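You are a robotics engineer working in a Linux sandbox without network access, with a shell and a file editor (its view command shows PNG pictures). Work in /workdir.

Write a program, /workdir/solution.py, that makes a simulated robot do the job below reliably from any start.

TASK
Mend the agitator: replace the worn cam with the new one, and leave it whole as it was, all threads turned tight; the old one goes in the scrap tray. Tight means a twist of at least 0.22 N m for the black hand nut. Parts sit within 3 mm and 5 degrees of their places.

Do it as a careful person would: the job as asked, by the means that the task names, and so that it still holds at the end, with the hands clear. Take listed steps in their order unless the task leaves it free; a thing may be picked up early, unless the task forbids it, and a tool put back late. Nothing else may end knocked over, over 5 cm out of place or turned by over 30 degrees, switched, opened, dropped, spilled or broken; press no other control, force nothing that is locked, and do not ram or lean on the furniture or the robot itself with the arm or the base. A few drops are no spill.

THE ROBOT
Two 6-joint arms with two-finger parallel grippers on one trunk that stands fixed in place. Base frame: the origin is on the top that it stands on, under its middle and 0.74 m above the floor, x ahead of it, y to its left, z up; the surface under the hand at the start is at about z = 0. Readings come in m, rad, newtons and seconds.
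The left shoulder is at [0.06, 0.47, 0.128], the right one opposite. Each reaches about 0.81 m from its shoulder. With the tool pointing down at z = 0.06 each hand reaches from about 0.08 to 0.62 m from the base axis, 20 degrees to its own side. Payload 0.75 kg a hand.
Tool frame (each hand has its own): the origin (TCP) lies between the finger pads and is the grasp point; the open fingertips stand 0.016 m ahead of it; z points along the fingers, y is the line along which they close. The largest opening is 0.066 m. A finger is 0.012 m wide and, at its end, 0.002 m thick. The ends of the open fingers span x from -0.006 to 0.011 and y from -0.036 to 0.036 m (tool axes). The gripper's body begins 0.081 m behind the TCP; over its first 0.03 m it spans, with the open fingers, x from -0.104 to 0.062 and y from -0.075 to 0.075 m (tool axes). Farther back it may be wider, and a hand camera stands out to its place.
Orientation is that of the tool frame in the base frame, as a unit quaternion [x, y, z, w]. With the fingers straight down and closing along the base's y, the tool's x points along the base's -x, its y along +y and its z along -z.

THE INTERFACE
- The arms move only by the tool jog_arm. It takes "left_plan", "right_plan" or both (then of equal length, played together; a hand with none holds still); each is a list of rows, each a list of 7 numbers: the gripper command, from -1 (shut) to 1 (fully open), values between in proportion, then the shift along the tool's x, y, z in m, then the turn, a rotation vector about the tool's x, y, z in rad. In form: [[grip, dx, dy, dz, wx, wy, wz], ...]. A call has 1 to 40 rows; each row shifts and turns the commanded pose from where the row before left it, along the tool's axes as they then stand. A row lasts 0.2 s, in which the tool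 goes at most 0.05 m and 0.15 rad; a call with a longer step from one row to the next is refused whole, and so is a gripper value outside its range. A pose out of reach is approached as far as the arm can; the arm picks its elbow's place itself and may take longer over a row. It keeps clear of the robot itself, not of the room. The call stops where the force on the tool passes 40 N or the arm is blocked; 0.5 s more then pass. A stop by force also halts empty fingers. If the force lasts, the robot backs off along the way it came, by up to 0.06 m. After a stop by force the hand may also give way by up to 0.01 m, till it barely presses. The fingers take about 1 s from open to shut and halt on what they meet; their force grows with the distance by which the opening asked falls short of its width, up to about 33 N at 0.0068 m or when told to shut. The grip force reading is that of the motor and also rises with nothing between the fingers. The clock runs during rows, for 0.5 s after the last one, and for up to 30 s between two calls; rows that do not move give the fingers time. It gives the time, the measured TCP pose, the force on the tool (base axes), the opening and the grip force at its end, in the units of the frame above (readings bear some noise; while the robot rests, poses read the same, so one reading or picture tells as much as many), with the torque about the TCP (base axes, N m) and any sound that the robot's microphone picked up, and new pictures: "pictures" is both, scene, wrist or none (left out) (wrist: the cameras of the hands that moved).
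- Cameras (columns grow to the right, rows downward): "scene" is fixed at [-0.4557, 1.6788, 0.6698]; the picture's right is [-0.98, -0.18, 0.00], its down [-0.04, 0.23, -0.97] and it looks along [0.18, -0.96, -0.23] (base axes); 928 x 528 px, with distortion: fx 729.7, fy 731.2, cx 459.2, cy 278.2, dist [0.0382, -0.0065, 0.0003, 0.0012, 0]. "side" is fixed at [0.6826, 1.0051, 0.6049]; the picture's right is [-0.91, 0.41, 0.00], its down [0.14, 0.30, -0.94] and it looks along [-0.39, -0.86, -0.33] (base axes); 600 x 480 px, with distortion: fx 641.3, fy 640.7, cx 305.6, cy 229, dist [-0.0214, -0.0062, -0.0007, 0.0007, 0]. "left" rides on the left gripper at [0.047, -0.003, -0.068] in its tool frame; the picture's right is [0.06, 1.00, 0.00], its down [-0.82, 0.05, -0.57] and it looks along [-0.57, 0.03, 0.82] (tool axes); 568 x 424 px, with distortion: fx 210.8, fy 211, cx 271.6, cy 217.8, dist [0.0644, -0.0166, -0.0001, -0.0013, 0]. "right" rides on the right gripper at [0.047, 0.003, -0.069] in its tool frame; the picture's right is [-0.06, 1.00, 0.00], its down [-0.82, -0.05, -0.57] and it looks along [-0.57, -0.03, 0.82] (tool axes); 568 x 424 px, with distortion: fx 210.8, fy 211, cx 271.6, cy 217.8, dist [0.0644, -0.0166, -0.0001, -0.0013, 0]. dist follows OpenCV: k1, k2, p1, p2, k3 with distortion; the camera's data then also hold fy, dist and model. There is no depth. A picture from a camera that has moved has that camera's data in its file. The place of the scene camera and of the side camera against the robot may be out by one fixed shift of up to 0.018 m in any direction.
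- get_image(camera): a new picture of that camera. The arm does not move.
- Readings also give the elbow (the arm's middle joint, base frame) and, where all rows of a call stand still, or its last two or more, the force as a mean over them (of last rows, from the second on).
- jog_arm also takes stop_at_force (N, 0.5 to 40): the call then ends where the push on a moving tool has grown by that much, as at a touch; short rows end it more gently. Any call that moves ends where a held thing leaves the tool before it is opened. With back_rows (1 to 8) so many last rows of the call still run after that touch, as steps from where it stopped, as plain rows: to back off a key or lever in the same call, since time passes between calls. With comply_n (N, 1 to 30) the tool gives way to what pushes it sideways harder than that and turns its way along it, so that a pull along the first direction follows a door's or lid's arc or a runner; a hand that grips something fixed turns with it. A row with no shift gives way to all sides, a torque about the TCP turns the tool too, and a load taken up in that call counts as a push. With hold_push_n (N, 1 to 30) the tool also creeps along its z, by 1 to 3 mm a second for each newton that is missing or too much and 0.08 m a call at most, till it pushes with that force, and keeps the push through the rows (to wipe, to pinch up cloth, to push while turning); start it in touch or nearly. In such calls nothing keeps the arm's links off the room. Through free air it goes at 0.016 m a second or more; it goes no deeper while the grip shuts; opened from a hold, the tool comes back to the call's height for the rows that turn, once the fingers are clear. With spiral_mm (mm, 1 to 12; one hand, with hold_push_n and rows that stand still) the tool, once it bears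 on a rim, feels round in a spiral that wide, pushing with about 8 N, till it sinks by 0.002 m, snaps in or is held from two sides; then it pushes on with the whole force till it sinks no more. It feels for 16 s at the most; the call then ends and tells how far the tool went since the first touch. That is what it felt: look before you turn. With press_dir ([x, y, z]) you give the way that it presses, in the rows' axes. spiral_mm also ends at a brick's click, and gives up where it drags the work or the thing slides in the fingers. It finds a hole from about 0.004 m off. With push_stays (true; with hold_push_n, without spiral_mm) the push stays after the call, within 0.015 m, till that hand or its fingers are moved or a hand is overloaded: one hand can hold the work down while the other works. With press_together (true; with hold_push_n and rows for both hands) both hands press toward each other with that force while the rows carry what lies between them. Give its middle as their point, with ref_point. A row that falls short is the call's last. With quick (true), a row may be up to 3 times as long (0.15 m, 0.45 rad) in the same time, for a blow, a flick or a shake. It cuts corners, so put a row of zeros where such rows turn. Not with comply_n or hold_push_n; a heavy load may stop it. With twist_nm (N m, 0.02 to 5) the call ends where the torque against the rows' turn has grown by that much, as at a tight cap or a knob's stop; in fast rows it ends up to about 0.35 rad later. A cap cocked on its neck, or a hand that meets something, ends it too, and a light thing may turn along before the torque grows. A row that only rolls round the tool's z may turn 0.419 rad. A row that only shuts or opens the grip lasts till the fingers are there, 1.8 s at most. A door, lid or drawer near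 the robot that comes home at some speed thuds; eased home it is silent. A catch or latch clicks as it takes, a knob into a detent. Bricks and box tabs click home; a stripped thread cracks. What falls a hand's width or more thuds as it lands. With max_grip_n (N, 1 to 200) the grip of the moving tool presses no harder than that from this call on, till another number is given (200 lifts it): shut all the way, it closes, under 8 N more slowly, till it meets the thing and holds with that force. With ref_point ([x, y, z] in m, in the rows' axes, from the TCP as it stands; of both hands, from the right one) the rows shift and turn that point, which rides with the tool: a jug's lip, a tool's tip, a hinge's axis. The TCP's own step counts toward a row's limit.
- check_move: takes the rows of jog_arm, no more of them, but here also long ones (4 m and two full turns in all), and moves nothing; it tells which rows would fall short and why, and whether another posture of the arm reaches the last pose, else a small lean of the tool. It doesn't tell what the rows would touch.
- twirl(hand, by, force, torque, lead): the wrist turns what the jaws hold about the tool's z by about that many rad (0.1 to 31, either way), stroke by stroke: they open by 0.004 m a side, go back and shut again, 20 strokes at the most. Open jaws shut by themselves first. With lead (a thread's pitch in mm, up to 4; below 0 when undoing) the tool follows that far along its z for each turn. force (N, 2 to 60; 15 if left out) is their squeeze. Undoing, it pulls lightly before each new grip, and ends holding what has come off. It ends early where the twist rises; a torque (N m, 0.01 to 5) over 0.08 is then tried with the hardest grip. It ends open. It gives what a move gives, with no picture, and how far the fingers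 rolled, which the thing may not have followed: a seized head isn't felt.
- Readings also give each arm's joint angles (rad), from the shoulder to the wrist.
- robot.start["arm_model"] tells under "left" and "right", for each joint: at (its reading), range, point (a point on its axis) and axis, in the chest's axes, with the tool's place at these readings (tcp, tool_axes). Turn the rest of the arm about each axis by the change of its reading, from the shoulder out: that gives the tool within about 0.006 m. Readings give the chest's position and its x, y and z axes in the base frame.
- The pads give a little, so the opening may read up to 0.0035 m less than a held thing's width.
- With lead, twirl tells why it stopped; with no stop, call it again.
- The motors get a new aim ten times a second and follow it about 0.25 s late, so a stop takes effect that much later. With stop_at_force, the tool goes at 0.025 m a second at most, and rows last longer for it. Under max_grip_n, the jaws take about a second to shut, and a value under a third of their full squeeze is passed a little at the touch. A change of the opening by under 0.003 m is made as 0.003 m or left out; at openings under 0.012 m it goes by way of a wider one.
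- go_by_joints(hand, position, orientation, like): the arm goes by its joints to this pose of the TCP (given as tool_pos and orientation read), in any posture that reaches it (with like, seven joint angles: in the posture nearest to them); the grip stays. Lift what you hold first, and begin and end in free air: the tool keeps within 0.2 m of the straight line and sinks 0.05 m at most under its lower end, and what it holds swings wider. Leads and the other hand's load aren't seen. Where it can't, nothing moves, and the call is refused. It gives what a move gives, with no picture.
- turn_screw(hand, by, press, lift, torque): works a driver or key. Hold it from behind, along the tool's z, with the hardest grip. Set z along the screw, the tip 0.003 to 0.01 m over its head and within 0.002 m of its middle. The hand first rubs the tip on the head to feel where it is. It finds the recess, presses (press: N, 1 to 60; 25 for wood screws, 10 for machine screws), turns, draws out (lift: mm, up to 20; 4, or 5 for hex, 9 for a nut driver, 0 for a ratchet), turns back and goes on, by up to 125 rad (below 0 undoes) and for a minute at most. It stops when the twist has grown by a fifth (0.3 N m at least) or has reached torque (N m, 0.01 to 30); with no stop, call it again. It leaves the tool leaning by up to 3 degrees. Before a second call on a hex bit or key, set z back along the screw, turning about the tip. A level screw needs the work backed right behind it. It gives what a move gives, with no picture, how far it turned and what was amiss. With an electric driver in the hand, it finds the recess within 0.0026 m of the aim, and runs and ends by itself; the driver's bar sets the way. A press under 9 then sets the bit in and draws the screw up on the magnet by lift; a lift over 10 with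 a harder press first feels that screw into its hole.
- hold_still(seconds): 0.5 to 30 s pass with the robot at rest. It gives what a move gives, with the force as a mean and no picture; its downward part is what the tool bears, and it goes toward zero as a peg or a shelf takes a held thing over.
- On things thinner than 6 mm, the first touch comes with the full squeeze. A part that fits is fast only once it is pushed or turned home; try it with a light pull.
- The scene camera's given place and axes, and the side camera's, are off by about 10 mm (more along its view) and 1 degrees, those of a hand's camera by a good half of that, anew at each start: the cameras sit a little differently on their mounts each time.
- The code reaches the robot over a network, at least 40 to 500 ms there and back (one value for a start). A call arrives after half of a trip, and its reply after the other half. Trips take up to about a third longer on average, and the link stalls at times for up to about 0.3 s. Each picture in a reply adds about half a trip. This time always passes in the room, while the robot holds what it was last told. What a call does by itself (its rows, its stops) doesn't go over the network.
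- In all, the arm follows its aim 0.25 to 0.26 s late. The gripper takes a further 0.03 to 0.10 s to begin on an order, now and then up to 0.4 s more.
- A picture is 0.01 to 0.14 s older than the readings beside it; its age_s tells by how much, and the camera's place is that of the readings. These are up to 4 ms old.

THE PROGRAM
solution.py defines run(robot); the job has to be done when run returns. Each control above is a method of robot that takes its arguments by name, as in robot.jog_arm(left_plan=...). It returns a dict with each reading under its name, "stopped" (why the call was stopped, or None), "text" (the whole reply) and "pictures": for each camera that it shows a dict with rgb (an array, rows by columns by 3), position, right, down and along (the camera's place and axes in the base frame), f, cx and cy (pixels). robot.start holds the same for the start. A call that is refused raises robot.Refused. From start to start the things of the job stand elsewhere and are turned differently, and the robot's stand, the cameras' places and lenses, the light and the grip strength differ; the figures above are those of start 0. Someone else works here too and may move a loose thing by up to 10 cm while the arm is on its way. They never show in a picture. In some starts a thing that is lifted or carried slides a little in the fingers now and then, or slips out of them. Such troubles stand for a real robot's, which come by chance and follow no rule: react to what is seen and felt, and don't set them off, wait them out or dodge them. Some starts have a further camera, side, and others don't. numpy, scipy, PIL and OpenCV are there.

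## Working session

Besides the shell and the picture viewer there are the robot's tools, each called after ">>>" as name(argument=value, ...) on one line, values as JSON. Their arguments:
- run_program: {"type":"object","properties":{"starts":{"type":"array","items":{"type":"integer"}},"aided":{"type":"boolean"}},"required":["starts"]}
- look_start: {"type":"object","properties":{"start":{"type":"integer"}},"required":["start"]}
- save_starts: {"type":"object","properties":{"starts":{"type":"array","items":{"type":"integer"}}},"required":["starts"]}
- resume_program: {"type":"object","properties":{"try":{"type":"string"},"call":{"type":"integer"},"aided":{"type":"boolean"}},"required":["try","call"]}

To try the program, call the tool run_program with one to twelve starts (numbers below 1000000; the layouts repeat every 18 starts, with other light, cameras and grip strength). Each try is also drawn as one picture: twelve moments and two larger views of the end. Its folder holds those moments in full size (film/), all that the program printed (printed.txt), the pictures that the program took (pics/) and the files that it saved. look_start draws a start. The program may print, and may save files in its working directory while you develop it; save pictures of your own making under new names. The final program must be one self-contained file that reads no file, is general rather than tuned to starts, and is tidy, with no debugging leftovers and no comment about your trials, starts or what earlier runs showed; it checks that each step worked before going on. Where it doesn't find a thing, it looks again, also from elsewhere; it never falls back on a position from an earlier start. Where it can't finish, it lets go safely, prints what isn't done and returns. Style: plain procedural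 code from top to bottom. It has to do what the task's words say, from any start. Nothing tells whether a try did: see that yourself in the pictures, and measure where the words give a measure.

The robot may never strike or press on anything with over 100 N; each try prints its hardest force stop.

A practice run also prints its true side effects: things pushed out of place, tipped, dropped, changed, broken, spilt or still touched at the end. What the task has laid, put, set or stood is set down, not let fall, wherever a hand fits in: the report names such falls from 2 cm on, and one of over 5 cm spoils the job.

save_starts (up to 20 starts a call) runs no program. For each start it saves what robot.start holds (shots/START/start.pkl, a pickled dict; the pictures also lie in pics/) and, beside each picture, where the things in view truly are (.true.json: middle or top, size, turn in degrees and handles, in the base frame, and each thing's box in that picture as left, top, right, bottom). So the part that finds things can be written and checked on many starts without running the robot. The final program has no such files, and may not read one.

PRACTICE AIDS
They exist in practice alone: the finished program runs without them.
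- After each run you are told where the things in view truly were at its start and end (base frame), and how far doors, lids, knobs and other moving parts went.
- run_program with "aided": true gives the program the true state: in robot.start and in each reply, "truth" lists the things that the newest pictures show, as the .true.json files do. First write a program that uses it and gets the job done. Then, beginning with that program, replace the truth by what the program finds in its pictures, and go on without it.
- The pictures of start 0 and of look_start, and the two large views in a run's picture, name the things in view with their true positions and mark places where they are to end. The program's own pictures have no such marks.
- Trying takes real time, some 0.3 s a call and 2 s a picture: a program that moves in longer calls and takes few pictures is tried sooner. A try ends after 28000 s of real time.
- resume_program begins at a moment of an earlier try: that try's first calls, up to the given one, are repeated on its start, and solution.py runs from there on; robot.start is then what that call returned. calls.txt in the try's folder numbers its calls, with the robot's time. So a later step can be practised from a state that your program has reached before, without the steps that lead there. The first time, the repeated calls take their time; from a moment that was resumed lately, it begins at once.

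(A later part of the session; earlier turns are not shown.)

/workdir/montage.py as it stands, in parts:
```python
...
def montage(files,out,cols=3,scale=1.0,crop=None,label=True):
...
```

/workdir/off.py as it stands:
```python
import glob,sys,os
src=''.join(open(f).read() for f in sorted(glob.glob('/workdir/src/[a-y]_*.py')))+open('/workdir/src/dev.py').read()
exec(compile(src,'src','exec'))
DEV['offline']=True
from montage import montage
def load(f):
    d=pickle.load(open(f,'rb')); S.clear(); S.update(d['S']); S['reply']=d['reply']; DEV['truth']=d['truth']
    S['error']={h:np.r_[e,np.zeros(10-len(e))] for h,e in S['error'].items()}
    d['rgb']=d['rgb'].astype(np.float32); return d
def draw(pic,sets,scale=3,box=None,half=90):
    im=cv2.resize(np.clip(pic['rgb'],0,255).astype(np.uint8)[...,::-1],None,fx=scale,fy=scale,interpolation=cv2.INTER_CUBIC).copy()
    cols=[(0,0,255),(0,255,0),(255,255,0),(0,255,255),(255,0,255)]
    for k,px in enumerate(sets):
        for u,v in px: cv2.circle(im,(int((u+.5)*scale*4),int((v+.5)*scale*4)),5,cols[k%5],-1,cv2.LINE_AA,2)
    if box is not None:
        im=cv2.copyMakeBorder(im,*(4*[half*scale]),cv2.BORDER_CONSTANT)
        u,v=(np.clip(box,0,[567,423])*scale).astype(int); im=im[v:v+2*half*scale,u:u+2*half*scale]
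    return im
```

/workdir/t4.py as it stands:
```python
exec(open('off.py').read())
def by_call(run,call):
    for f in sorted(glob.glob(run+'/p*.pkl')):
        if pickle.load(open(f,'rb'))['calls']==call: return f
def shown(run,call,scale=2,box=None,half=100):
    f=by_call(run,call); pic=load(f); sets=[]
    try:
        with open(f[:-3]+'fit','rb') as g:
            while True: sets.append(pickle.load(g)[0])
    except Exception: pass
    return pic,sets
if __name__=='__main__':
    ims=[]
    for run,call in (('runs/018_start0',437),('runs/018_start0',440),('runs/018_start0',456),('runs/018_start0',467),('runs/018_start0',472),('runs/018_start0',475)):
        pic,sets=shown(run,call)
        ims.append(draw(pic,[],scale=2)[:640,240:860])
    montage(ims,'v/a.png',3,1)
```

>>> run_program(starts=[54,55,59,60,63,65,67,69,70,71,62,66], aided=true)

```text
start 54: the program ran to its end; ended at 695 s after 515 calls; force stops 0; side effects: none; picture: runs/025_start54/film.png
truly, at the start (base frame, m): agitator base middle [0.218, -0.028, 0.096], turned -53.0 degrees; agitator auger middle [0.218, -0.028, 0.09], turned -53.0 degrees; new cam middle [0.295, 0.285, 0.016], turned -90.0 degrees; thrust ring middle [0.218, -0.028, 0.153], turned -53.0 degrees; black hand nut middle [0.218, -0.028, 0.169], turned -53.0 degrees; blue softener cap middle [0.218, -0.028, 0.201], turned -53.0 degrees; worn cam middle [0.218, -0.028, 0.136], turned -53.0 degrees; scrap tray top [0.308, -0.278, 0.005], turned -115.0 degrees; scrap tray middle [0.308, -0.278, 0.015], turned -115.0 degrees; spares tray middle [0.315, 0.24, 0.007], turned -90.0 degrees; agitator leaflet middle [0.53, -0.021, 0.133], turned -95.0 degrees
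truly, at the end (base frame, m): agitator base middle [0.222, -0.034, 0.096], turned -52.0 degrees; agitator auger middle [0.222, -0.035, 0.09], turned -51.0 degrees; new cam middle [0.222, -0.034, 0.136], turned -122.0 degrees; thrust ring middle [0.222, -0.034, 0.153], turned -52.0 degrees; black hand nut middle [0.222, -0.034, 0.169], turned -137.0 degrees; blue softener cap middle [0.222, -0.034, 0.201], turned -53.0 degrees; worn cam middle [0.31, -0.278, 0.016], turned -87.0 degrees; scrap tray top [0.308, -0.278, 0.005], turned -115.0 degrees; scrap tray middle [0.308, -0.278, 0.015], turned -115.0 degrees; spares tray middle [0.315, 0.24, 0.007], turned -90.0 degrees
The agitator is mended, and the worn cam lies in the scrap tray.

start 55: the program ran to its end; ended at 657 s after 518 calls; force stops 0; side effects: none; picture: runs/025_start55/film.png
truly, at the start (base frame, m): agitator base middle [0.243, 0.013, 0.096], turned -105.0 degrees; agitator auger middle [0.243, 0.013, 0.09], turned -105.0 degrees; new cam middle [0.295, 0.285, 0.016], turned -90.0 degrees; thrust ring middle [0.243, 0.013, 0.153], turned -105.0 degrees; black hand nut middle [0.243, 0.013, 0.169], turned -105.0 degrees; blue softener cap middle [0.243, 0.013, 0.201], turned -105.0 degrees; worn cam middle [0.243, 0.013, 0.136], turned -105.0 degrees; scrap tray top [0.286, -0.235, 0.005], turned -90.0 degrees; spares tray middle [0.315, 0.24, 0.007], turned -90.0 degrees; scrap tray middle [0.286, -0.235, 0.015], turned -90.0 degrees; agitator leaflet middle [0.541, -0.028, 0.133], turned -91.0 degrees
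truly, at the end (base frame, m): agitator base middle [0.25, 0.018, 0.096], turned -105.0 degrees; agitator auger middle [0.251, 0.019, 0.09], turned -104.0 degrees; new cam middle [0.251, 0.018, 0.136], turned -118.0 degrees; thrust ring middle [0.251, 0.018, 0.153], turned -103.0 degrees; black hand nut middle [0.25, 0.018, 0.169], turned -129.0 degrees; blue softener cap middle [0.25, 0.018, 0.201], turned -104.0 degrees; worn cam middle [0.288, -0.235, 0.016], turned -120.0 degrees; scrap tray top [0.286, -0.235, 0.005], turned -90.0 degrees; scrap tray middle [0.286, -0.235, 0.015], turned -90.0 degrees; spares tray middle [0.315, 0.24, 0.007], turned -90.0 degrees
The agitator is mended, and the worn cam lies in the scrap tray.

start 59: the program ran to its end; ended at 866 s after 613 calls; force stops 0; side effects: none; picture: runs/025_start59/film.png
truly, at the start (base frame, m): agitator base middle [0.18, -0.115, 0.096], turned -80.0 degrees; agitator auger middle [0.18, -0.115, 0.09], turned -80.0 degrees; new cam middle [0.245, 0.235, 0.016], turned -90.0 degrees; thrust ring middle [0.18, -0.115, 0.153], turned -80.0 degrees; black hand nut middle [0.18, -0.115, 0.169], turned -80.0 degrees; blue softener cap middle [0.18, -0.115, 0.201], turned -80.0 degrees; worn cam middle [0.18, -0.115, 0.136], turned -80.0 degrees; scrap tray top [0.263, -0.328, 0.005], turned -93.0 degrees; scrap tray middle [0.263, -0.328, 0.015], turned -93.0 degrees; spares tray middle [0.265, 0.19, 0.007], turned -90.0 degrees
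truly, at the end (base frame, m): agitator base middle [0.183, -0.117, 0.096], turned -80.0 degrees; agitator auger middle [0.183, -0.118, 0.09], turned -79.0 degrees; new cam middle [0.183, -0.117, 0.136], turned -128.0 degrees; thrust ring middle [0.183, -0.117, 0.153], turned -76.0 degrees; black hand nut middle [0.183, -0.117, 0.169], turned -136.0 degrees; blue softener cap middle [0.183, -0.117, 0.201], turned -79.0 degrees; worn cam middle [0.262, -0.33, 0.016], turned -111.0 degrees; scrap tray top [0.263, -0.328, 0.005], turned -93.0 degrees; scrap tray middle [0.263, -0.328, 0.015], turned -93.0 degrees; spares tray middle [0.265, 0.19, 0.007], turned -90.0 degrees
The agitator is mended, and the worn cam lies in the scrap tray.

start 60: the program ran to its end; ended at 648 s after 515 calls; force stops 0; side effects: none; picture: runs/025_start60/film.png
truly, at the start (base frame, m): agitator base middle [0.252, 0.007, 0.096], turned -109.0 degrees; agitator auger middle [0.252, 0.007, 0.09], turned -109.0 degrees; new cam middle [0.245, 0.285, 0.016], turned -90.0 degrees; thrust ring middle [0.252, 0.007, 0.153], turned -109.0 degrees; black hand nut middle [0.252, 0.007, 0.169], turned -109.0 degrees; blue softener cap middle [0.252, 0.007, 0.201], turned -109.0 degrees; worn cam middle [0.252, 0.007, 0.136], turned -109.0 degrees; scrap tray top [0.241, -0.277, 0.005], turned -75.0 degrees; agitator leaflet middle [0.494, -0.036, 0.133], turned -90.0 degrees; spares tray middle [0.265, 0.24, 0.007], turned -90.0 degrees; scrap tray middle [0.241, -0.277, 0.015], turned -75.0 degrees
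truly, at the end (base frame, m): agitator base middle [0.253, 0.015, 0.096], turned -108.0 degrees; agitator auger middle [0.253, 0.016, 0.09], turned -109.0 degrees; new cam middle [0.253, 0.015, 0.136], turned -118.0 degrees; thrust ring middle [0.253, 0.015, 0.153], turned -105.0 degrees; black hand nut middle [0.253, 0.015, 0.169], turned -132.0 degrees; blue softener cap middle [0.253, 0.015, 0.201], turned -105.0 degrees; worn cam middle [0.239, -0.278, 0.016], turned -120.0 degrees; scrap tray top [0.241, -0.277, 0.005], turned -75.0 degrees; scrap tray middle [0.241, -0.277, 0.015], turned -75.0 degrees; spares tray middle [0.265, 0.24, 0.007], turned -90.0 degrees
The agitator is mended, and the worn cam lies in the scrap tray.

start 63: the program ran to its end; ended at 524 s after 385 calls; force stops 3, the hardest at 60 N; side effects: agitator auger is still touched; new cam is still touched; picture: runs/025_start63/film.png
truly, at the start (base frame, m): agitator base middle [0.2, -0.002, 0.096], turned -108.0 degrees; agitator auger middle [0.2, -0.002, 0.09], turned -108.0 degrees; new cam middle [0.295, 0.285, 0.016], turned -90.0 degrees; thrust ring middle [0.2, -0.002, 0.153], turned -108.0 degrees; black hand nut middle [0.2, -0.002, 0.169], turned -108.0 degrees; blue softener cap middle [0.2, -0.002, 0.201], turned -108.0 degrees; worn cam middle [0.2, -0.002, 0.136], turned -108.0 degrees; scrap tray top [0.278, -0.26, 0.005], turned -75.0 degrees; spares tray middle [0.315, 0.24, 0.007], turned -90.0 degrees; scrap tray middle [0.278, -0.26, 0.015], turned -75.0 degrees; agitator leaflet middle [0.537, -0.052, 0.133], turned -88.0 degrees
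truly, at the end (base frame, m): agitator base middle [0.102, 0.237, 0.096], turned -124.0 degrees; agitator auger middle [0.102, 0.238, 0.09], turned -125.0 degrees; new cam middle [0.097, 0.204, 0.131], turned -157.0 degrees; thrust ring middle [0.032, -0.177, 0.006], turned -85.0 degrees; black hand nut middle [0.148, -0.22, 0.011], turned -146.0 degrees; blue softener cap middle [0.114, -0.136, 0.02], turned -100.0 degrees; worn cam middle [0.28, -0.26, 0.016], turned -135.0 degrees; scrap tray top [0.278, -0.26, 0.005], turned -75.0 degrees; spares tray middle [0.32, 0.248, 0.007], turned -91.0 degrees; scrap tray middle [0.278, -0.26, 0.015], turned -75.0 degrees
The left hand did not get clear: the left arm was stopped: stopped in row 6 (left hand): the force on the tool passed its limit at 48 N (the readings are from after the stop); the commanded pose is now the measured one.
Stopped because the left arm was stopped: stopped in row 5 (left hand): the force on the tool passed its limit at 49 N (the readings are from after the stop); the commanded pose is now the measured one. Not done: mount the new cam, mount the ring, mount the nut, mount the cap, the last look at the agitator.

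start 65: the program ran to its end; ended at 726 s after 525 calls; force stops 0; side effects: none; picture: runs/025_start65/film.png
truly, at the start (base frame, m): agitator base middle [0.204, -0.049, 0.096], turned -84.0 degrees; agitator auger middle [0.204, -0.049, 0.09], turned -84.0 degrees; new cam middle [0.195, 0.285, 0.016], turned -90.0 degrees; thrust ring middle [0.204, -0.049, 0.153], turned -84.0 degrees; black hand nut middle [0.204, -0.049, 0.169], turned -84.0 degrees; blue softener cap middle [0.204, -0.049, 0.201], turned -84.0 degrees; worn cam middle [0.204, -0.049, 0.136], turned -84.0 degrees; scrap tray top [0.215, -0.27, 0.005], turned -76.0 degrees; agitator leaflet middle [0.415, -0.05, 0.133], turned -90.0 degrees; scrap tray middle [0.215, -0.27, 0.015], turned -76.0 degrees; spares tray middle [0.215, 0.24, 0.007], turned -90.0 degrees
truly, at the end (base frame, m): agitator base middle [0.208, -0.059, 0.096], turned -83.0 degrees; agitator auger middle [0.208, -0.06, 0.09], turned -83.0 degrees; new cam middle [0.207, -0.06, 0.136], turned -126.0 degrees; thrust ring middle [0.207, -0.059, 0.153], turned -80.0 degrees; black hand nut middle [0.208, -0.059, 0.169], turned -153.0 degrees; blue softener cap middle [0.208, -0.059, 0.201], turned -83.0 degrees; worn cam middle [0.218, -0.268, 0.016], turned -102.0 degrees; scrap tray top [0.215, -0.27, 0.005], turned -76.0 degrees; scrap tray middle [0.215, -0.27, 0.015], turned -76.0 degrees; spares tray middle [0.215, 0.24, 0.007], turned -90.0 degrees; agitator leaflet middle [0.415, -0.05, 0.133], turned -90.0 degrees
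The agitator is mended, and the worn cam lies in the scrap tray.

start 67: the program ran to its end; ended at 776 s after 529 calls; force stops 0; side effects: none; picture: runs/025_start67/film.png
truly, at the start (base frame, m): agitator base middle [0.26, 0.025, 0.096], turned -89.0 degrees; agitator auger middle [0.26, 0.025, 0.09], turned -89.0 degrees; new cam middle [0.245, 0.335, 0.016], turned -90.0 degrees; thrust ring middle [0.26, 0.025, 0.153], turned -89.0 degrees; black hand nut middle [0.26, 0.025, 0.169], turned -89.0 degrees; blue softener cap middle [0.26, 0.025, 0.201], turned -89.0 degrees; worn cam middle [0.26, 0.025, 0.136], turned -89.0 degrees; scrap tray top [0.245, -0.17, 0.005], turned -110.0 degrees; spares tray middle [0.265, 0.29, 0.007], turned -90.0 degrees; agitator leaflet middle [0.485, 0.007, 0.133], turned -88.0 degrees; scrap tray middle [0.245, -0.17, 0.015], turned -110.0 degrees
truly, at the end (base frame, m): agitator base middle [0.263, 0.036, 0.096], turned -88.0 degrees; agitator auger middle [0.263, 0.036, 0.09], turned -85.0 degrees; new cam middle [0.263, 0.035, 0.136], turned -115.0 degrees; thrust ring middle [0.263, 0.035, 0.153], turned -90.0 degrees; black hand nut middle [0.263, 0.036, 0.169], turned -127.0 degrees; blue softener cap middle [0.263, 0.036, 0.201], turned -90.0 degrees; worn cam middle [0.242, -0.181, 0.016], turned -96.0 degrees; scrap tray top [0.245, -0.17, 0.005], turned -110.0 degrees; spares tray middle [0.265, 0.29, 0.007], turned -90.0 degrees; scrap tray middle [0.245, -0.17, 0.015], turned -110.0 degrees
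The agitator is mended, and the worn cam lies in the scrap tray.

start 69: the program ran to its end; ended at 135 s after 109 calls; force stops 0; side effects: agitator cup is still touched; picture: runs/025_start69/film.png
truly, at the start (base frame, m): agitator base middle [0.23, -0.024, 0.096], turned -139.0 degrees; agitator auger middle [0.23, -0.024, 0.09], turned -139.0 degrees; new cam middle [0.295, 0.285, 0.016], turned -90.0 degrees; thrust ring middle [0.23, -0.024, 0.153], turned -139.0 degrees; black hand nut middle [0.23, -0.024, 0.169], turned -139.0 degrees; blue softener cap middle [0.23, -0.024, 0.201], turned -139.0 degrees; worn cam middle [0.23, -0.024, 0.136], turned -139.0 degrees; scrap tray top [0.292, -0.264, 0.005], turned -67.0 degrees; scrap tray middle [0.292, -0.264, 0.015], turned -67.0 degrees; spares tray middle [0.315, 0.24, 0.007], turned -90.0 degrees; agitator leaflet middle [0.527, -0.047, 0.133], turned -93.0 degrees
truly, at the end (base frame, m): agitator base middle [0.231, -0.029, 0.096], turned -139.0 degrees; agitator auger middle [0.231, -0.029, 0.09], turned -139.0 degrees; new cam middle [0.295, 0.285, 0.016], turned -90.0 degrees; thrust ring middle [0.231, -0.029, 0.153], turned -139.0 degrees; black hand nut middle [0.231, -0.029, 0.169], turned -139.0 degrees; blue softener cap middle [0.054, -0.175, 0.114], turned -121.0 degrees; worn cam middle [0.231, -0.029, 0.136], turned -139.0 degrees; scrap tray top [0.292, -0.264, 0.005], turned -67.0 degrees; scrap tray middle [0.292, -0.264, 0.015], turned -67.0 degrees; spares tray middle [0.315, 0.24, 0.007], turned -90.0 degrees
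The right hand did not get clear: there is no free place on the table.
Stopped because there is no free place on the table. Not done: put aside the cap, put aside the nut, put aside the ring, scrap the worn cam, mount the new cam, mount the ring, mount the nut, mount the cap, the last look at the agitator.

start 70: the program ran to its end; ended at 1003 s after 755 calls; force stops 0; side effects: none; picture: runs/025_start70/film.png
truly, at the start (base frame, m): agitator base middle [0.207, 0.004, 0.096], turned -108.0 degrees; agitator auger middle [0.207, 0.004, 0.09], turned -108.0 degrees; new cam middle [0.195, 0.285, 0.016], turned -90.0 degrees; thrust ring middle [0.207, 0.004, 0.153], turned -108.0 degrees; black hand nut middle [0.207, 0.004, 0.169], turned -108.0 degrees; blue softener cap middle [0.207, 0.004, 0.201], turned -108.0 degrees; worn cam middle [0.207, 0.004, 0.136], turned -108.0 degrees; scrap tray top [0.191, -0.283, 0.005], turned -77.0 degrees; agitator leaflet middle [0.442, -0.02, 0.133], turned -90.0 degrees; spares tray middle [0.215, 0.24, 0.007], turned -90.0 degrees; scrap tray middle [0.191, -0.283, 0.015], turned -77.0 degrees
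truly, at the end (base frame, m): agitator base middle [0.211, 0.01, 0.096], turned -109.0 degrees; agitator auger middle [0.211, 0.01, 0.09], turned -110.0 degrees; new cam middle [0.212, 0.01, 0.136], turned -94.0 degrees; thrust ring middle [0.211, 0.01, 0.153], turned -51.0 degrees; black hand nut middle [0.211, 0.01, 0.169], turned -135.0 degrees; blue softener cap middle [0.211, 0.01, 0.201], turned -108.0 degrees; worn cam middle [0.192, -0.283, 0.016], turned -117.0 degrees; scrap tray top [0.191, -0.283, 0.005], turned -77.0 degrees; scrap tray middle [0.191, -0.283, 0.015], turned -77.0 degrees; spares tray middle [0.215, 0.24, 0.007], turned -90.0 degrees
The agitator is mended, and the worn cam lies in the scrap tray.

start 71: the program ran to its end; ended at 784 s after 517 calls; force stops 0; side effects: none; picture: runs/025_start71/film.png
truly, at the start (base frame, m): agitator base middle [0.251, 0.017, 0.096], turned -82.0 degrees; agitator auger middle [0.251, 0.017, 0.09], turned -82.0 degrees; new cam middle [0.295, 0.285, 0.016], turned -90.0 degrees; thrust ring middle [0.251, 0.017, 0.153], turned -82.0 degrees; black hand nut middle [0.251, 0.017, 0.169], turned -82.0 degrees; blue softener cap middle [0.251, 0.017, 0.201], turned -82.0 degrees; worn cam middle [0.251, 0.017, 0.136], turned -82.0 degrees; scrap tray top [0.277, -0.258, 0.005], turned -99.0 degrees; spares tray middle [0.315, 0.24, 0.007], turned -90.0 degrees; scrap tray middle [0.277, -0.258, 0.015], turned -99.0 degrees; agitator leaflet middle [0.542, -0.018, 0.133], turned -89.0 degrees
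truly, at the end (base frame, m): agitator base middle [0.255, 0.025, 0.096], turned -82.0 degrees; agitator auger middle [0.255, 0.026, 0.09], turned -84.0 degrees; new cam middle [0.255, 0.026, 0.136], turned -99.0 degrees; thrust ring middle [0.255, 0.025, 0.153], turned -93.0 degrees; black hand nut middle [0.255, 0.025, 0.169], turned -141.0 degrees; blue softener cap middle [0.255, 0.025, 0.201], turned -81.0 degrees; worn cam middle [0.277, -0.258, 0.016], turned -103.0 degrees; scrap tray top [0.277, -0.258, 0.005], turned -99.0 degrees; scrap tray middle [0.277, -0.258, 0.015], turned -99.0 degrees; spares tray middle [0.315, 0.24, 0.007], turned -90.0 degrees; agitator leaflet middle [0.542, -0.018, 0.133], turned -89.0 degrees
The agitator is mended, and the worn cam lies in the scrap tray.

start 62: the program ran to its end; ended at 895 s after 525 calls; force stops 0; side effects: none; picture: runs/025_start62/film.png
truly, at the start (base frame, m): agitator base middle [0.196, -0.047, 0.096], turned -101.0 degrees; agitator auger middle [0.196, -0.047, 0.09], turned -101.0 degrees; new cam middle [0.245, 0.235, 0.016], turned -90.0 degrees; thrust ring middle [0.196, -0.047, 0.153], turned -101.0 degrees; black hand nut middle [0.196, -0.047, 0.169], turned -101.0 degrees; blue softener cap middle [0.196, -0.047, 0.201], turned -101.0 degrees; worn cam middle [0.196, -0.047, 0.136], turned -101.0 degrees; scrap tray top [0.26, -0.335, 0.005], turned -83.0 degrees; agitator leaflet middle [0.489, -0.09, 0.133], turned -92.0 degrees; scrap tray middle [0.26, -0.335, 0.015], turned -83.0 degrees; spares tray middle [0.265, 0.19, 0.007], turned -90.0 degrees
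truly, at the end (base frame, m): agitator base middle [0.197, -0.054, 0.096], turned -102.0 degrees; agitator auger middle [0.197, -0.055, 0.09], turned -102.0 degrees; new cam middle [0.197, -0.054, 0.136], turned -126.0 degrees; thrust ring middle [0.197, -0.054, 0.153], turned -106.0 degrees; black hand nut middle [0.197, -0.054, 0.169], turned -162.0 degrees; blue softener cap middle [0.197, -0.054, 0.201], turned -106.0 degrees; worn cam middle [0.26, -0.333, 0.016], turned -133.0 degrees; scrap tray top [0.26, -0.335, 0.005], turned -83.0 degrees; scrap tray middle [0.26, -0.335, 0.015], turned -83.0 degrees; spares tray middle [0.265, 0.19, 0.007], turned -90.0 degrees; agitator leaflet middle [0.489, -0.09, 0.133], turned -92.0 degrees
The agitator is mended, and the worn cam lies in the scrap tray.

start 66: the program ran to its end; ended at 651 s after 512 calls; force stops 0; side effects: none; picture: runs/025_start66/film.png
truly, at the start (base frame, m): agitator base middle [0.189, -0.028, 0.096], turned -109.0 degrees; agitator auger middle [0.189, -0.028, 0.09], turned -109.0 degrees; new cam middle [0.195, 0.285, 0.016], turned -90.0 degrees; thrust ring middle [0.189, -0.028, 0.153], turned -109.0 degrees; black hand nut middle [0.189, -0.028, 0.169], turned -109.0 degrees; blue softener cap middle [0.189, -0.028, 0.201], turned -109.0 degrees; worn cam middle [0.189, -0.028, 0.136], turned -109.0 degrees; scrap tray top [0.204, -0.257, 0.005], turned -109.0 degrees; agitator leaflet middle [0.421, -0.015, 0.133], turned -92.0 degrees; scrap tray middle [0.204, -0.257, 0.015], turned -109.0 degrees; spares tray middle [0.215, 0.24, 0.007], turned -90.0 degrees
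truly, at the end (base frame, m): agitator base middle [0.194, -0.035, 0.096], turned -108.0 degrees; agitator auger middle [0.194, -0.035, 0.09], turned -105.0 degrees; new cam middle [0.194, -0.035, 0.136], turned -124.0 degrees; thrust ring middle [0.193, -0.035, 0.153], turned -107.0 degrees; black hand nut middle [0.194, -0.035, 0.169], turned -163.0 degrees; blue softener cap middle [0.194, -0.035, 0.201], turned -109.0 degrees; worn cam middle [0.204, -0.256, 0.016], turned -122.0 degrees; scrap tray top [0.204, -0.257, 0.005], turned -109.0 degrees; scrap tray middle [0.204, -0.257, 0.015], turned -109.0 degrees; spares tray middle [0.215, 0.24, 0.007], turned -90.0 degrees; agitator leaflet middle [0.421, -0.015, 0.133], turned -92.0 degrees
The agitator is mended, and the worn cam lies in the scrap tray.
```

```bash
cd /workdir
grep -H -E "TROUBLE|WARNING|recovered|GAVE" runs/025_*/dbg.txt | cut -c1-220; echo; grep -v creep runs/025_start69/dbg.txt | cut -c1-220 | tail -32
```

```text
runs/025_start59/dbg.txt:[415 562s] TROUBLE mount right nut the nut could not be lined up with the stud
runs/025_start59/dbg.txt:[429 582s] recovered ['new cam', 'ring'] nut:[66, -270, 11] y-128 t0 | base:[182, -117, 96] y-80 t0
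runs/025_start63/dbg.txt:[259 364s] TROUBLE mount left new cam the new cam could not be lined up with the stud
runs/025_start63/dbg.txt:[274 385s] recovered [] new cam:[136, 144, 11] y-129 t0 | base:[202, -6, 96] y-107 t0
runs/025_start63/dbg.txt:[314 439s] TROUBLE mount left new cam the new cam could not be lined up with the stud
runs/025_start63/dbg.txt:[329 461s] recovered [] new cam:[175, 221, 11] y-118 t0 | base:[202, -6, 96] y-107 t0
runs/025_start63/dbg.txt:[376 512s] TROUBLE mount left new cam the new cam could not be lined up with the stud
runs/025_start63/dbg.txt:[378 516s] TROUBLE mount left new cam the left arm was stopped: stopped in row 10 (left hand): the force on the tool passed its limit at 60 N (the readings are from after the stop); the commanded
runs/025_start63/dbg.txt:[380 519s] TROUBLE mount left new cam the left arm was stopped: stopped in row 5 (left hand): the force on the tool passed its limit at 49 N (the readings are from after the stop); the commanded 
runs/025_start63/dbg.txt:[380 519s] GAVE UP ~^^^^^^^^^^^^
runs/025_start67/dbg.txt:[183 275s] WARNING invalid value encountered in divide  **kwargs)
runs/025_start69/dbg.txt:[58 76s] TROUBLE put_aside right cap the cap does not lie well in the fingers
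runs/025_start69/dbg.txt:[64 84s] TROUBLE put_aside right cap something is in the way of the cap
runs/025_start69/dbg.txt:[79 100s] TROUBLE put_aside right cap something is in the way of the cap
runs/025_start69/dbg.txt:[94 116s] TROUBLE put_aside right cap something is in the way of the cap
runs/025_start69/dbg.txt:[104 124s] TROUBLE put_aside right cap there is no free place on the table
runs/025_start69/dbg.txt:[104 124s] GAVE UP Traceback (most recent call last):
runs/025_start70/dbg.txt:[279 369s] TROUBLE mount left new cam the new cam could not be lined up with the stud
runs/025_start70/dbg.txt:[293 390s] recovered [] new cam:[-9, 258, 11] y-157 t0 | base:[210, 9, 96] y-108 t0
runs/025_start70/dbg.txt:[340 438s] TROUBLE mount left new cam the new cam could not be lined up with the stud
runs/025_start70/dbg.txt:[351 457s] recovered [] new cam:[363, 302, 11] y-82 t0 | base:[210, 9, 96] y-108 t0
runs/025_start70/dbg.txt:[393 514s] TROUBLE mount left new cam the new cam could not be lined up with the stud
runs/025_start70/dbg.txt:[407 534s] recovered [] new cam:[-12, 258, 11] y-161 t0 | base:[210, 9, 96] y-108 t0
runs/025_start70/dbg.txt:[451 594s] TROUBLE mount left new cam the new cam could not be lined up with the stud
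runs/025_start70/dbg.txt:[465 614s] recovered [] new cam:[365, 304, 11] y-81 t0 | base:[210, 9, 96] y-108 t0

[79 100s] set down 12.540
[79 100s] TROUBLE put_aside right cap something is in the way of the cap
[92 113s]    >> jog_arm {'stop_at_force': 4} ["stopped in row 5 (right hand): the force on the tool changed by as much as was asked; the commanded pose now lies on the row's line, as far along as the tool got"]
[92 113s] set down 12.530
[93 115s]    >> jog_arm {'stop_at_force': 4} ["stopped in row 3 (right hand): the force on the tool changed by as much as was asked; the commanded pose now lies on the row's line, as far along as the tool got"]
[93 115s] set down 12.653
[94 116s]    >> jog_arm {'stop_at_force': 4} ["stopped in row 3 (right hand): the force on the tool changed by as much as was asked; the commanded pose now lies on the row's line, as far along as the tool got"]
[94 116s] set down 12.569
[94 116s] TROUBLE put_aside right cap something is in the way of the cap
[104 124s] TROUBLE put_aside right cap there is no free place on the table
[104 124s] GAVE UP Traceback (most recent call last):
  File "solution.py", line 1554, in run
    work()
    ~~~~^^
  File "solution.py", line 1532, in work
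    attempt(step, hand, name)
    ~~~~~~~^^^^^^^^^^^^^^^^^^
  File "solution.py", line 1500, in attempt
    recover(hand, name)
    ~~~~~~~^^^^^^^^^^^^
  File "solution.py", line 1483, in recover
    get_clear(hand)
    ~~~~~~~~~^^^^^^
  File "solution.py", line 1477, in get_clear
    park(hand)
    ~~~~^^^^^^
  File "solution.py", line 1204, in park
    raise Trouble('there is no free place on the table')
<run_path>.Trouble: there is no free place on the table

[106 127s] eased left [228.05 -26.75 103.07] z [ 18.18 -54.2 ] yaw -71.490 F [-1.8, 3.1, 3.2] Tz -0.010 w 46.200 31.900 
[107 128s] opened left [228.44 -26.54  98.96] z [ 18.19 -54.11] yaw -71.455 F [-0.4, 2.0, 0.5] Tz -0.050 w 66.000 0.000 base:[231, -29, 96] y-139 t0 | scrap:[292, -264, 15] y-67 t0
```

```bash
cd /workdir && grep -v creep runs/025_start63/dbg.txt | cut -c1-260 | sed -n '/mount left new cam/,$p' | head -70
```

```text
[214 296s] ===== mount left new cam
[215 298s] eased left [195.87 -12.14 102.74] z [ 15.57 -55.01] yaw -74.214 F [0.1, -3.0, 2.0] Tz 0.070 w 46.800 30.300 
[216 299s] opened left [196.46 -11.88  99.39] z [ 15.68 -54.9 ] yaw -74.109 F [-0.3, 0.1, 1.3] Tz 0.010 w 65.800 0.100 base:[202, -6, 96] y-107 t0 | scrap:[278, -260, 15] y-75 t0
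[220 309s] spots [[130. 140.   0.]
 [163. 206.   0.]
 [ 85. 194.   0.]]
[224 315s] see new cam (array([294.42, 278.43,   0.59]), array([-0.12, -0.11]), np.float64(0.81), 112, array([ 90.4 , 163.17, 103.37])) new cam:[295, 285, 16] y-90 t0
[228 322s] see new cam (array([293.55, 277.88,   4.76]), array([0.04, 0.1 ]), np.float64(0.73), 97, array([ 75.88, 137.41,  86.93])) new cam:[295, 285, 16] y-90 t0
[235 329s] shut left [293.09 279.11  30.39] z [ 1.12 -1.85] yaw -38.902 F [0.4, -0.7, 4.3] Tz -0.030 w 41.000 22.700 new cam:[296, 286, 16] y-90 t0 | base:[202, -6, 96] y-107 t0
[237 330s] held new cam [-0.7   0.37 25.09] [-1.39 -1.06] 0.643 72 [ 74.01 123.61  82.98]
[239 334s] held new cam [-0.76  0.31 25.24] [-1.32 -1.17] 0.649 72 [ 58.74 114.13  68.4 ]
[239 334s] stack left None base:[202, -6, 96] y-107 t0
[239 334s] line up 202.427 [ 29.46 -81.66  -2.03] 3.816
[243 340s] held new cam [-0.8   0.17 25.11] [-1.25 -1.32] 0.595 66 [ 55.73 111.25  65.57]
[243 340s] stack left (array([195.03, -10.14,   0.43]), array([0.04, 1.33]), np.float64(0.7), 121) base:[202, -6, 96] y-107 t0
[243 340s] line up 201.794 [-11.44   7.82  -0.17] 2.917
[247 345s] held new cam [-0.73  0.26 25.05] [-1.47 -1.43] 0.586 65 [ 60.48 115.72  69.39]
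[247 345s] stack left (array([195.26, -11.02,   0.69]), array([-0.06,  0.23]), np.float64(0.82), 107) base:[202, -6, 96] y-107 t0
[247 345s] line up 202.253 [-0.52 -5.22  0.02] 0.769
[251 351s] held new cam [-0.79  0.3  25.11] [-1.26 -1.51] 0.627 69 [ 51.7  100.89  60.28]
[251 351s] stack left (array([194.87,  -9.96,  -0.09]), array([-0.34,  1.56]), np.float64(0.66), 110) base:[202, -6, 96] y-107 t0
[251 351s] line up 203.858 [-1.77  5.16 -0.15] 1.064
[255 356s] held new cam [-0.8   0.24 25.14] [-1.17 -1.29] 0.640 71 [ 54.15 106.52  62.7 ]
[255 356s] stack left (array([195.15, -11.08,   0.13]), array([0.13, 0.35]), np.float64(0.81), 105) base:[202, -6, 96] y-107 t0
[255 356s] line up 203.119 [ 2.23 -4.86  0.02] 1.478
[259 364s] TROUBLE mount left new cam the new cam could not be lined up with the stud
[266 373s]    >> jog_arm {'stop_at_force': 4} ["stopped in row 7 (left hand): the force on the tool changed by as much as was asked; the commanded pose now lies on the row's line, as far along as the tool got"]
[266 373s] set down 0.523
[270 377s] see new cam (array([131.53, 138.94,  -0.2 ]), array([0.06, 0.34]), np.float64(0.77), 101, array([ 88.13, 145.39,  96.55])) new cam:[136, 144, 11] y-129 t0
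[274 385s] recovered [] new cam:[136, 144, 11] y-129 t0 | base:[202, -6, 96] y-107 t0
[277 391s] spots [[172. 215.   0.]
 [ 55. 173.   0.]
 [103. 227.   0.]]
[281 397s] see new cam (array([131.94, 139.65,  -2.48]), array([-0.24, -0.06]), np.float64(0.79), 107, array([ 95.57, 155.69, 105.02])) new cam:[136, 144, 11] y-129 t0
[285 403s] see new cam (array([131.53, 138.97,  -0.51]), array([-0.03,  0.38]), np.float64(0.71), 94, array([ 82.04, 142.  ,  91.77])) new cam:[136, 144, 11] y-129 t0
[293 411s] shut left [130.97 139.6   24.2 ] z [-0.5  -2.28] yaw -76.674 F [-0.7, -1.2, 0.9] Tz 0.010 w 41.000 22.500 new cam:[136, 144, 11] y-129 t0 | base:[202, -6, 96] y-107 t0
[295 413s] held new cam [-0.64  0.28 23.58] [-1.09 -1.26] 0.703 78 [ 60.1  105.74  66.36]
[297 416s] held new cam [-0.63  0.31 23.61] [-1.18 -1.34] 0.712 79 [ 61.79 116.73  69.81]
[297 416s] stack left None base:[202, -6, 96] y-107 t0
[297 416s] line up 208.377 [ 22.74 -78.7    0.05] 0.988
[301 422s] held new cam [-0.67  0.43 23.52] [-1.36 -2.19] 0.606 66 [ 53.46 105.39  61.05]
[301 422s] stack left (array([194.97, -10.09,  -0.31]), array([-0.5 ,  1.46]), np.float64(0.72), 118) base:[202, -6, 96] y-107 t0
[301 422s] line up 202.216 [-2.2   6.16 -0.18] 1.655
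[304 425s] held new cam [-0.63  0.29 23.45] [-1.3  -1.69] 0.624 68 [ 60.15 116.41  70.18]
[304 425s] stack left (array([195.22, -11.08,   0.6 ]), array([-0.12,  0.15]), np.float64(0.81), 105) base:[202, -6, 96] y-107 t0
[304 425s] line up 201.735 [ 2.67 -5.35  0.02] 1.395
[308 430s] held new cam [-0.66  0.36 23.54] [-1.55 -1.82] 0.615 67 [49.92 96.81 58.73]
[308 430s] stack left (array([195.24, -10.01,  -0.07]), array([-0.06,  1.68]), np.float64(0.63), 105) base:[202, -6, 96] y-107 t0
[308 430s] line up 203.989 [-0.15  6.23 -0.18] 1.758
[311 434s] held new cam [-0.64  0.29 23.43] [-1.13 -1.49] 0.604 67 [ 56.04 106.47  64.11]
[311 434s] stack left (array([195.48, -10.87,   0.04]), array([0.35, 0.43]), np.float64(0.79), 103) base:[202, -6, 96] y-107 t0
[311 434s] line up 203.506 [ 2.74 -5.42  0.02] 1.764
[314 439s] TROUBLE mount left new cam the new cam could not be lined up with the stud
[321 449s]    >> jog_arm {'stop_at_force': 4} ["stopped in row 7 (left hand): the force on the tool changed by as much as was asked; the commanded pose now lies on the row's line, as far along as the tool got"]
[321 449s] set down 0.322
[325 453s] see new cam (array([171.59, 215.13,  -0.43]), array([0.02, 0.24]), np.float64(0.73), 97, array([ 85.27, 152.6 ,  96.72])) new cam:[175, 221, 11] y-118 t0
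[329 461s] recovered [] new cam:[175, 221, 11] y-118 t0 | base:[202, -6, 96] y-107 t0
[332 467s] spots [[127. 134.   0.]
 [ 64. 170.   0.]
 [ 94. 236.   0.]]
[336 472s] see new cam (array([171.59, 215.84,  -2.38]), array([-0.16,  0.02]), np.float64(0.79), 107, array([ 90.02, 155.66, 100.38])) new cam:[175, 221, 11] y-118 t0
[340 479s] see new cam (array([171.02, 215.26,   0.29]), array([-0.18,  0.27]), np.float64(0.7), 92, array([ 79.24, 144.03,  89.99])) new cam:[175, 221, 11] y-118 t0
[348 487s] shut left [170.76 216.87  25.15] z [-0.15 -2.  ] yaw -66.836 F [-0.5, -0.2, 0.3] Tz 0.070 w 40.800 22.300 new cam:[175, 221, 11] y-117 t0 | base:[202, -6, 96] y-107 t0
[350 489s] held new cam [-2.22  0.23 24.52] [-0.81 -1.44] 0.645 71 [ 56.69 111.09  67.02]
[352 492s] held new cam [-2.28  0.19 24.61] [-0.74 -1.21] 0.755 83 [ 59.66 116.02  69.45]
[352 492s] stack left (array([ 237.04, -113.65,   -0.56]), array([-0.15,  0.03]), np.float64(0.45), 59) base:[202, -6, 96] y-107 t0
[352 492s] line up 207.302 [  59.07 -181.46    0.24] 0.116
[353 494s]    >> jog_arm {} ['left hand out of reach, approached as far as the arm can: row 5 (row 5: the arm is stretched; short by 0.03 m and 0.0 rad)']
[354 495s]    >> jog_arm {} ['left hand out of reach, approached as far as the arm can: row 1 (row 1: the arm is stretched; short by 0.024 m and 0.017 rad)']
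[355 496s]    >> jog_arm {} ['left hand out of reach, approached as far as the arm can: row 1 (row 1: the arm is stretched; short by 0.023 m and 0.017 rad)']
```

```bash
cd /workdir && grep -v creep runs/025_start63/dbg.txt | cut -c1-200 | sed -n '/^\[356 /,/GAVE/p' | grep -v "out of reach" | head -30; echo ------; grep -v creep runs/025_start69/dbg.txt | cut -c1-200 | sed -n '/===== put_aside/,/^\[64 /p'; echo -----; grep -v creep runs/025_start59/dbg.txt | cut -c1-200 | sed -n '/===== mount right nut/,/TROUBLE/p' | grep -E "line up|stack|held"
```

```text
[357 496s] held new cam [-2.27  0.23 24.45] [-0.69 -1.34] 0.679 76 [48.96 98.08 57.96]
[357 496s] stack left None base:[202, -6, 96] y-107 t0
[357 496s] line up 206.353 [ 33.43 -69.1    0.12] 0.531
[362 500s] held new cam [-2.32  0.15 24.45] [-0.75 -1.28] 0.625 70 [ 56.66 110.41  66.13]
[362 500s] stack left None base:[202, -6, 96] y-107 t0
[362 500s] line up 205.546 [ 33.31 -68.8    0.12] 0.371
[367 504s] held new cam [-2.27  0.19 24.42] [-0.78 -1.32] 0.676 75 [ 52.27 100.18  60.62]
[367 504s] stack left None base:[202, -6, 96] y-107 t0
[367 504s] line up 204.636 [ 33.41 -67.55   0.12] 0.672
[372 508s] held new cam [-2.4   0.3  24.55] [-0.57 -1.5 ] 0.634 71 [ 55.49 106.95  64.79]
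[372 508s] stack left None base:[202, -6, 96] y-107 t0
[372 508s] line up 202.504 [ 32.96 -66.49   0.12] 0.688
[376 512s] TROUBLE mount left new cam the new cam could not be lined up with the stud
[378 516s]    >> jog_arm {} ['stopped in row 10 (left hand): the force on the tool passed its limit at 60 N (the readings are from after the stop); the commanded pose is now the measured one']
[378 516s] TROUBLE mount left new cam the left arm was stopped: stopped in row 10 (left hand): the force on the tool passed its limit at 60 N (the readings are from after the stop); the commanded pose
[380 519s]    >> jog_arm {} ['stopped in row 5 (left hand): the force on the tool passed its limit at 49 N (the readings are from after the stop); the commanded pose is now the measured one']
[380 519s] TROUBLE mount left new cam the left arm was stopped: stopped in row 5 (left hand): the force on the tool passed its limit at 49 N (the readings are from after the stop); the commanded pose 
[380 519s] GAVE UP ~^^^^^^^^^^^^
------
[24 32s] ===== put_aside right cap
[33 49s] hold left [227.4  -21.24 103.46] z [ 18.52 -53.99] yaw -71.091 F [-0.8, 3.7, 2.6] Tz -0.190 w 46.500 32.500 
[34 51s] pressed left [228.38 -23.75 103.14] z [ 18.46 -54.22] yaw -71.212 F [-2.7, 7.2, 14.6] Tz 0.050 w 46.200 32.600 
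[36 53s] spots [[ 118. -137.    0.]
 [ 133. -206.    0.]
 [  64. -182.    0.]]
[42 62s] stack right (array([243.85, -29.09,   1.04]), array([-0.01, -0.12]), np.float64(0.89), 211) base:[232, -27, 96] y-139 t0
[50 69s] shut right [244.32 -30.63 207.5 ] z [0.12 0.33] yaw 67.685 F [2.4, 3.2, 0.0] Tz -0.020 w 54.100 32.400 cap:[232, -28, 201] y-139 t0 | base:[232, -28, 96] y-139 t0
[52 71s]    >> jog_arm {} ['heard: pop']
[58 76s] TROUBLE put_aside right cap the cap does not lie well in the fingers
[62 82s]    >> jog_arm {'stop_at_force': 4} ["stopped in row 4 (right hand): the force on the tool changed by as much as was asked; the commanded pose now lies on the row's line, as far along as the t
[62 82s] set down 14.382
[63 83s]    >> jog_arm {'stop_at_force': 4} ["stopped in row 3 (right hand): the force on the tool changed by as much as was asked; the commanded pose now lies on the row's line, as far along as the t
[63 83s] set down 13.588
[64 84s]    >> jog_arm {'stop_at_force': 4} ["stopped in row 3 (right hand): the force on the tool changed by as much as was asked; the commanded pose now lies on the row's line, as far along as the t
-----
[389 521s] held nut [-0.5  -0.06 26.73] [0.66 0.3 ] 0.774 72 [43.97 44.33 43.77]
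[391 523s] held nut [-0.5   0.02 26.67] [ 0.89 -0.1 ] 0.817 76 [44.39 44.2  43.58]
[391 523s] stack right (array([ 180.57, -113.98,    0.16]), array([0.06, 0.3 ]), np.float64(0.84), 125) base:[182, -117, 96] y-80 t0
[391 523s] line up 202.730 [24.78 80.7  -0.45] 0.775
[396 531s] held nut [-0.47 -0.06 26.77] [0.43 0.12] 0.649 61 [45.61 45.28 44.93]
[396 531s] stack right (array([ 180.44, -114.45,    0.82]), array([-0.09, -0.04]), np.float64(0.74), 127) base:[182, -117, 96] y-80 t0
[396 531s] line up 195.180 [-1.39 -4.59 -0.01] 1.661
[401 539s] held nut [-0.47 -0.04 26.83] [ 0.05 -0.03] 0.645 60 [45.52 46.97 45.86]
[401 539s] stack right (array([ 180.57, -114.11,    0.4 ]), array([-0.18, -0.12]), np.float64(0.73), 128) base:[182, -117, 96] y-80 t0
[401 539s] line up 197.325 [-0.   -2.18 -0.  ] 1.666
[406 547s] held nut [-0.43 -0.03 26.6 ] [0.34 0.23] 0.772 71 [40.8  41.46 40.11]
[406 547s] stack right (array([ 180.53, -114.09,    0.58]), array([0.04, 0.09]), np.float64(0.68), 130) base:[182, -117, 96] y-80 t0
[406 547s] line up 209.002 [ 0.85  1.87 -0.  ] 2.011
[411 554s] held nut [-0.42 -0.06 26.29] [1.47 0.6 ] 0.785 73 [44.38 44.64 44.47]
[411 554s] stack right (array([ 180.7 , -114.25,    0.98]), array([0.05, 0.14]), np.float64(0.72), 138) base:[182, -117, 96] y-80 t0
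[411 554s] line up 210.015 [ 0.21  1.96 -0.  ] 2.559
```

```bash
cd /workdir && cat > t12.py <<'EOF'
exec(open('t4.py').read().split("if __name__")[0])
ims=[]
for run,call in (('runs/025_start69',58),('runs/025_start63',243),('runs/025_start63',247),('runs/025_start63',251),('runs/025_start63',352),('runs/025_start63',239)):
    pic,sets=shown(run,call)
    ims.append(draw(pic,sets[-1:] if call in(243,247,251) else [],scale=2)[:760,200:940])
montage(ims,'v/a.png',3,.8)
EOF
python3 t12.py
```

```text
(no output)
```

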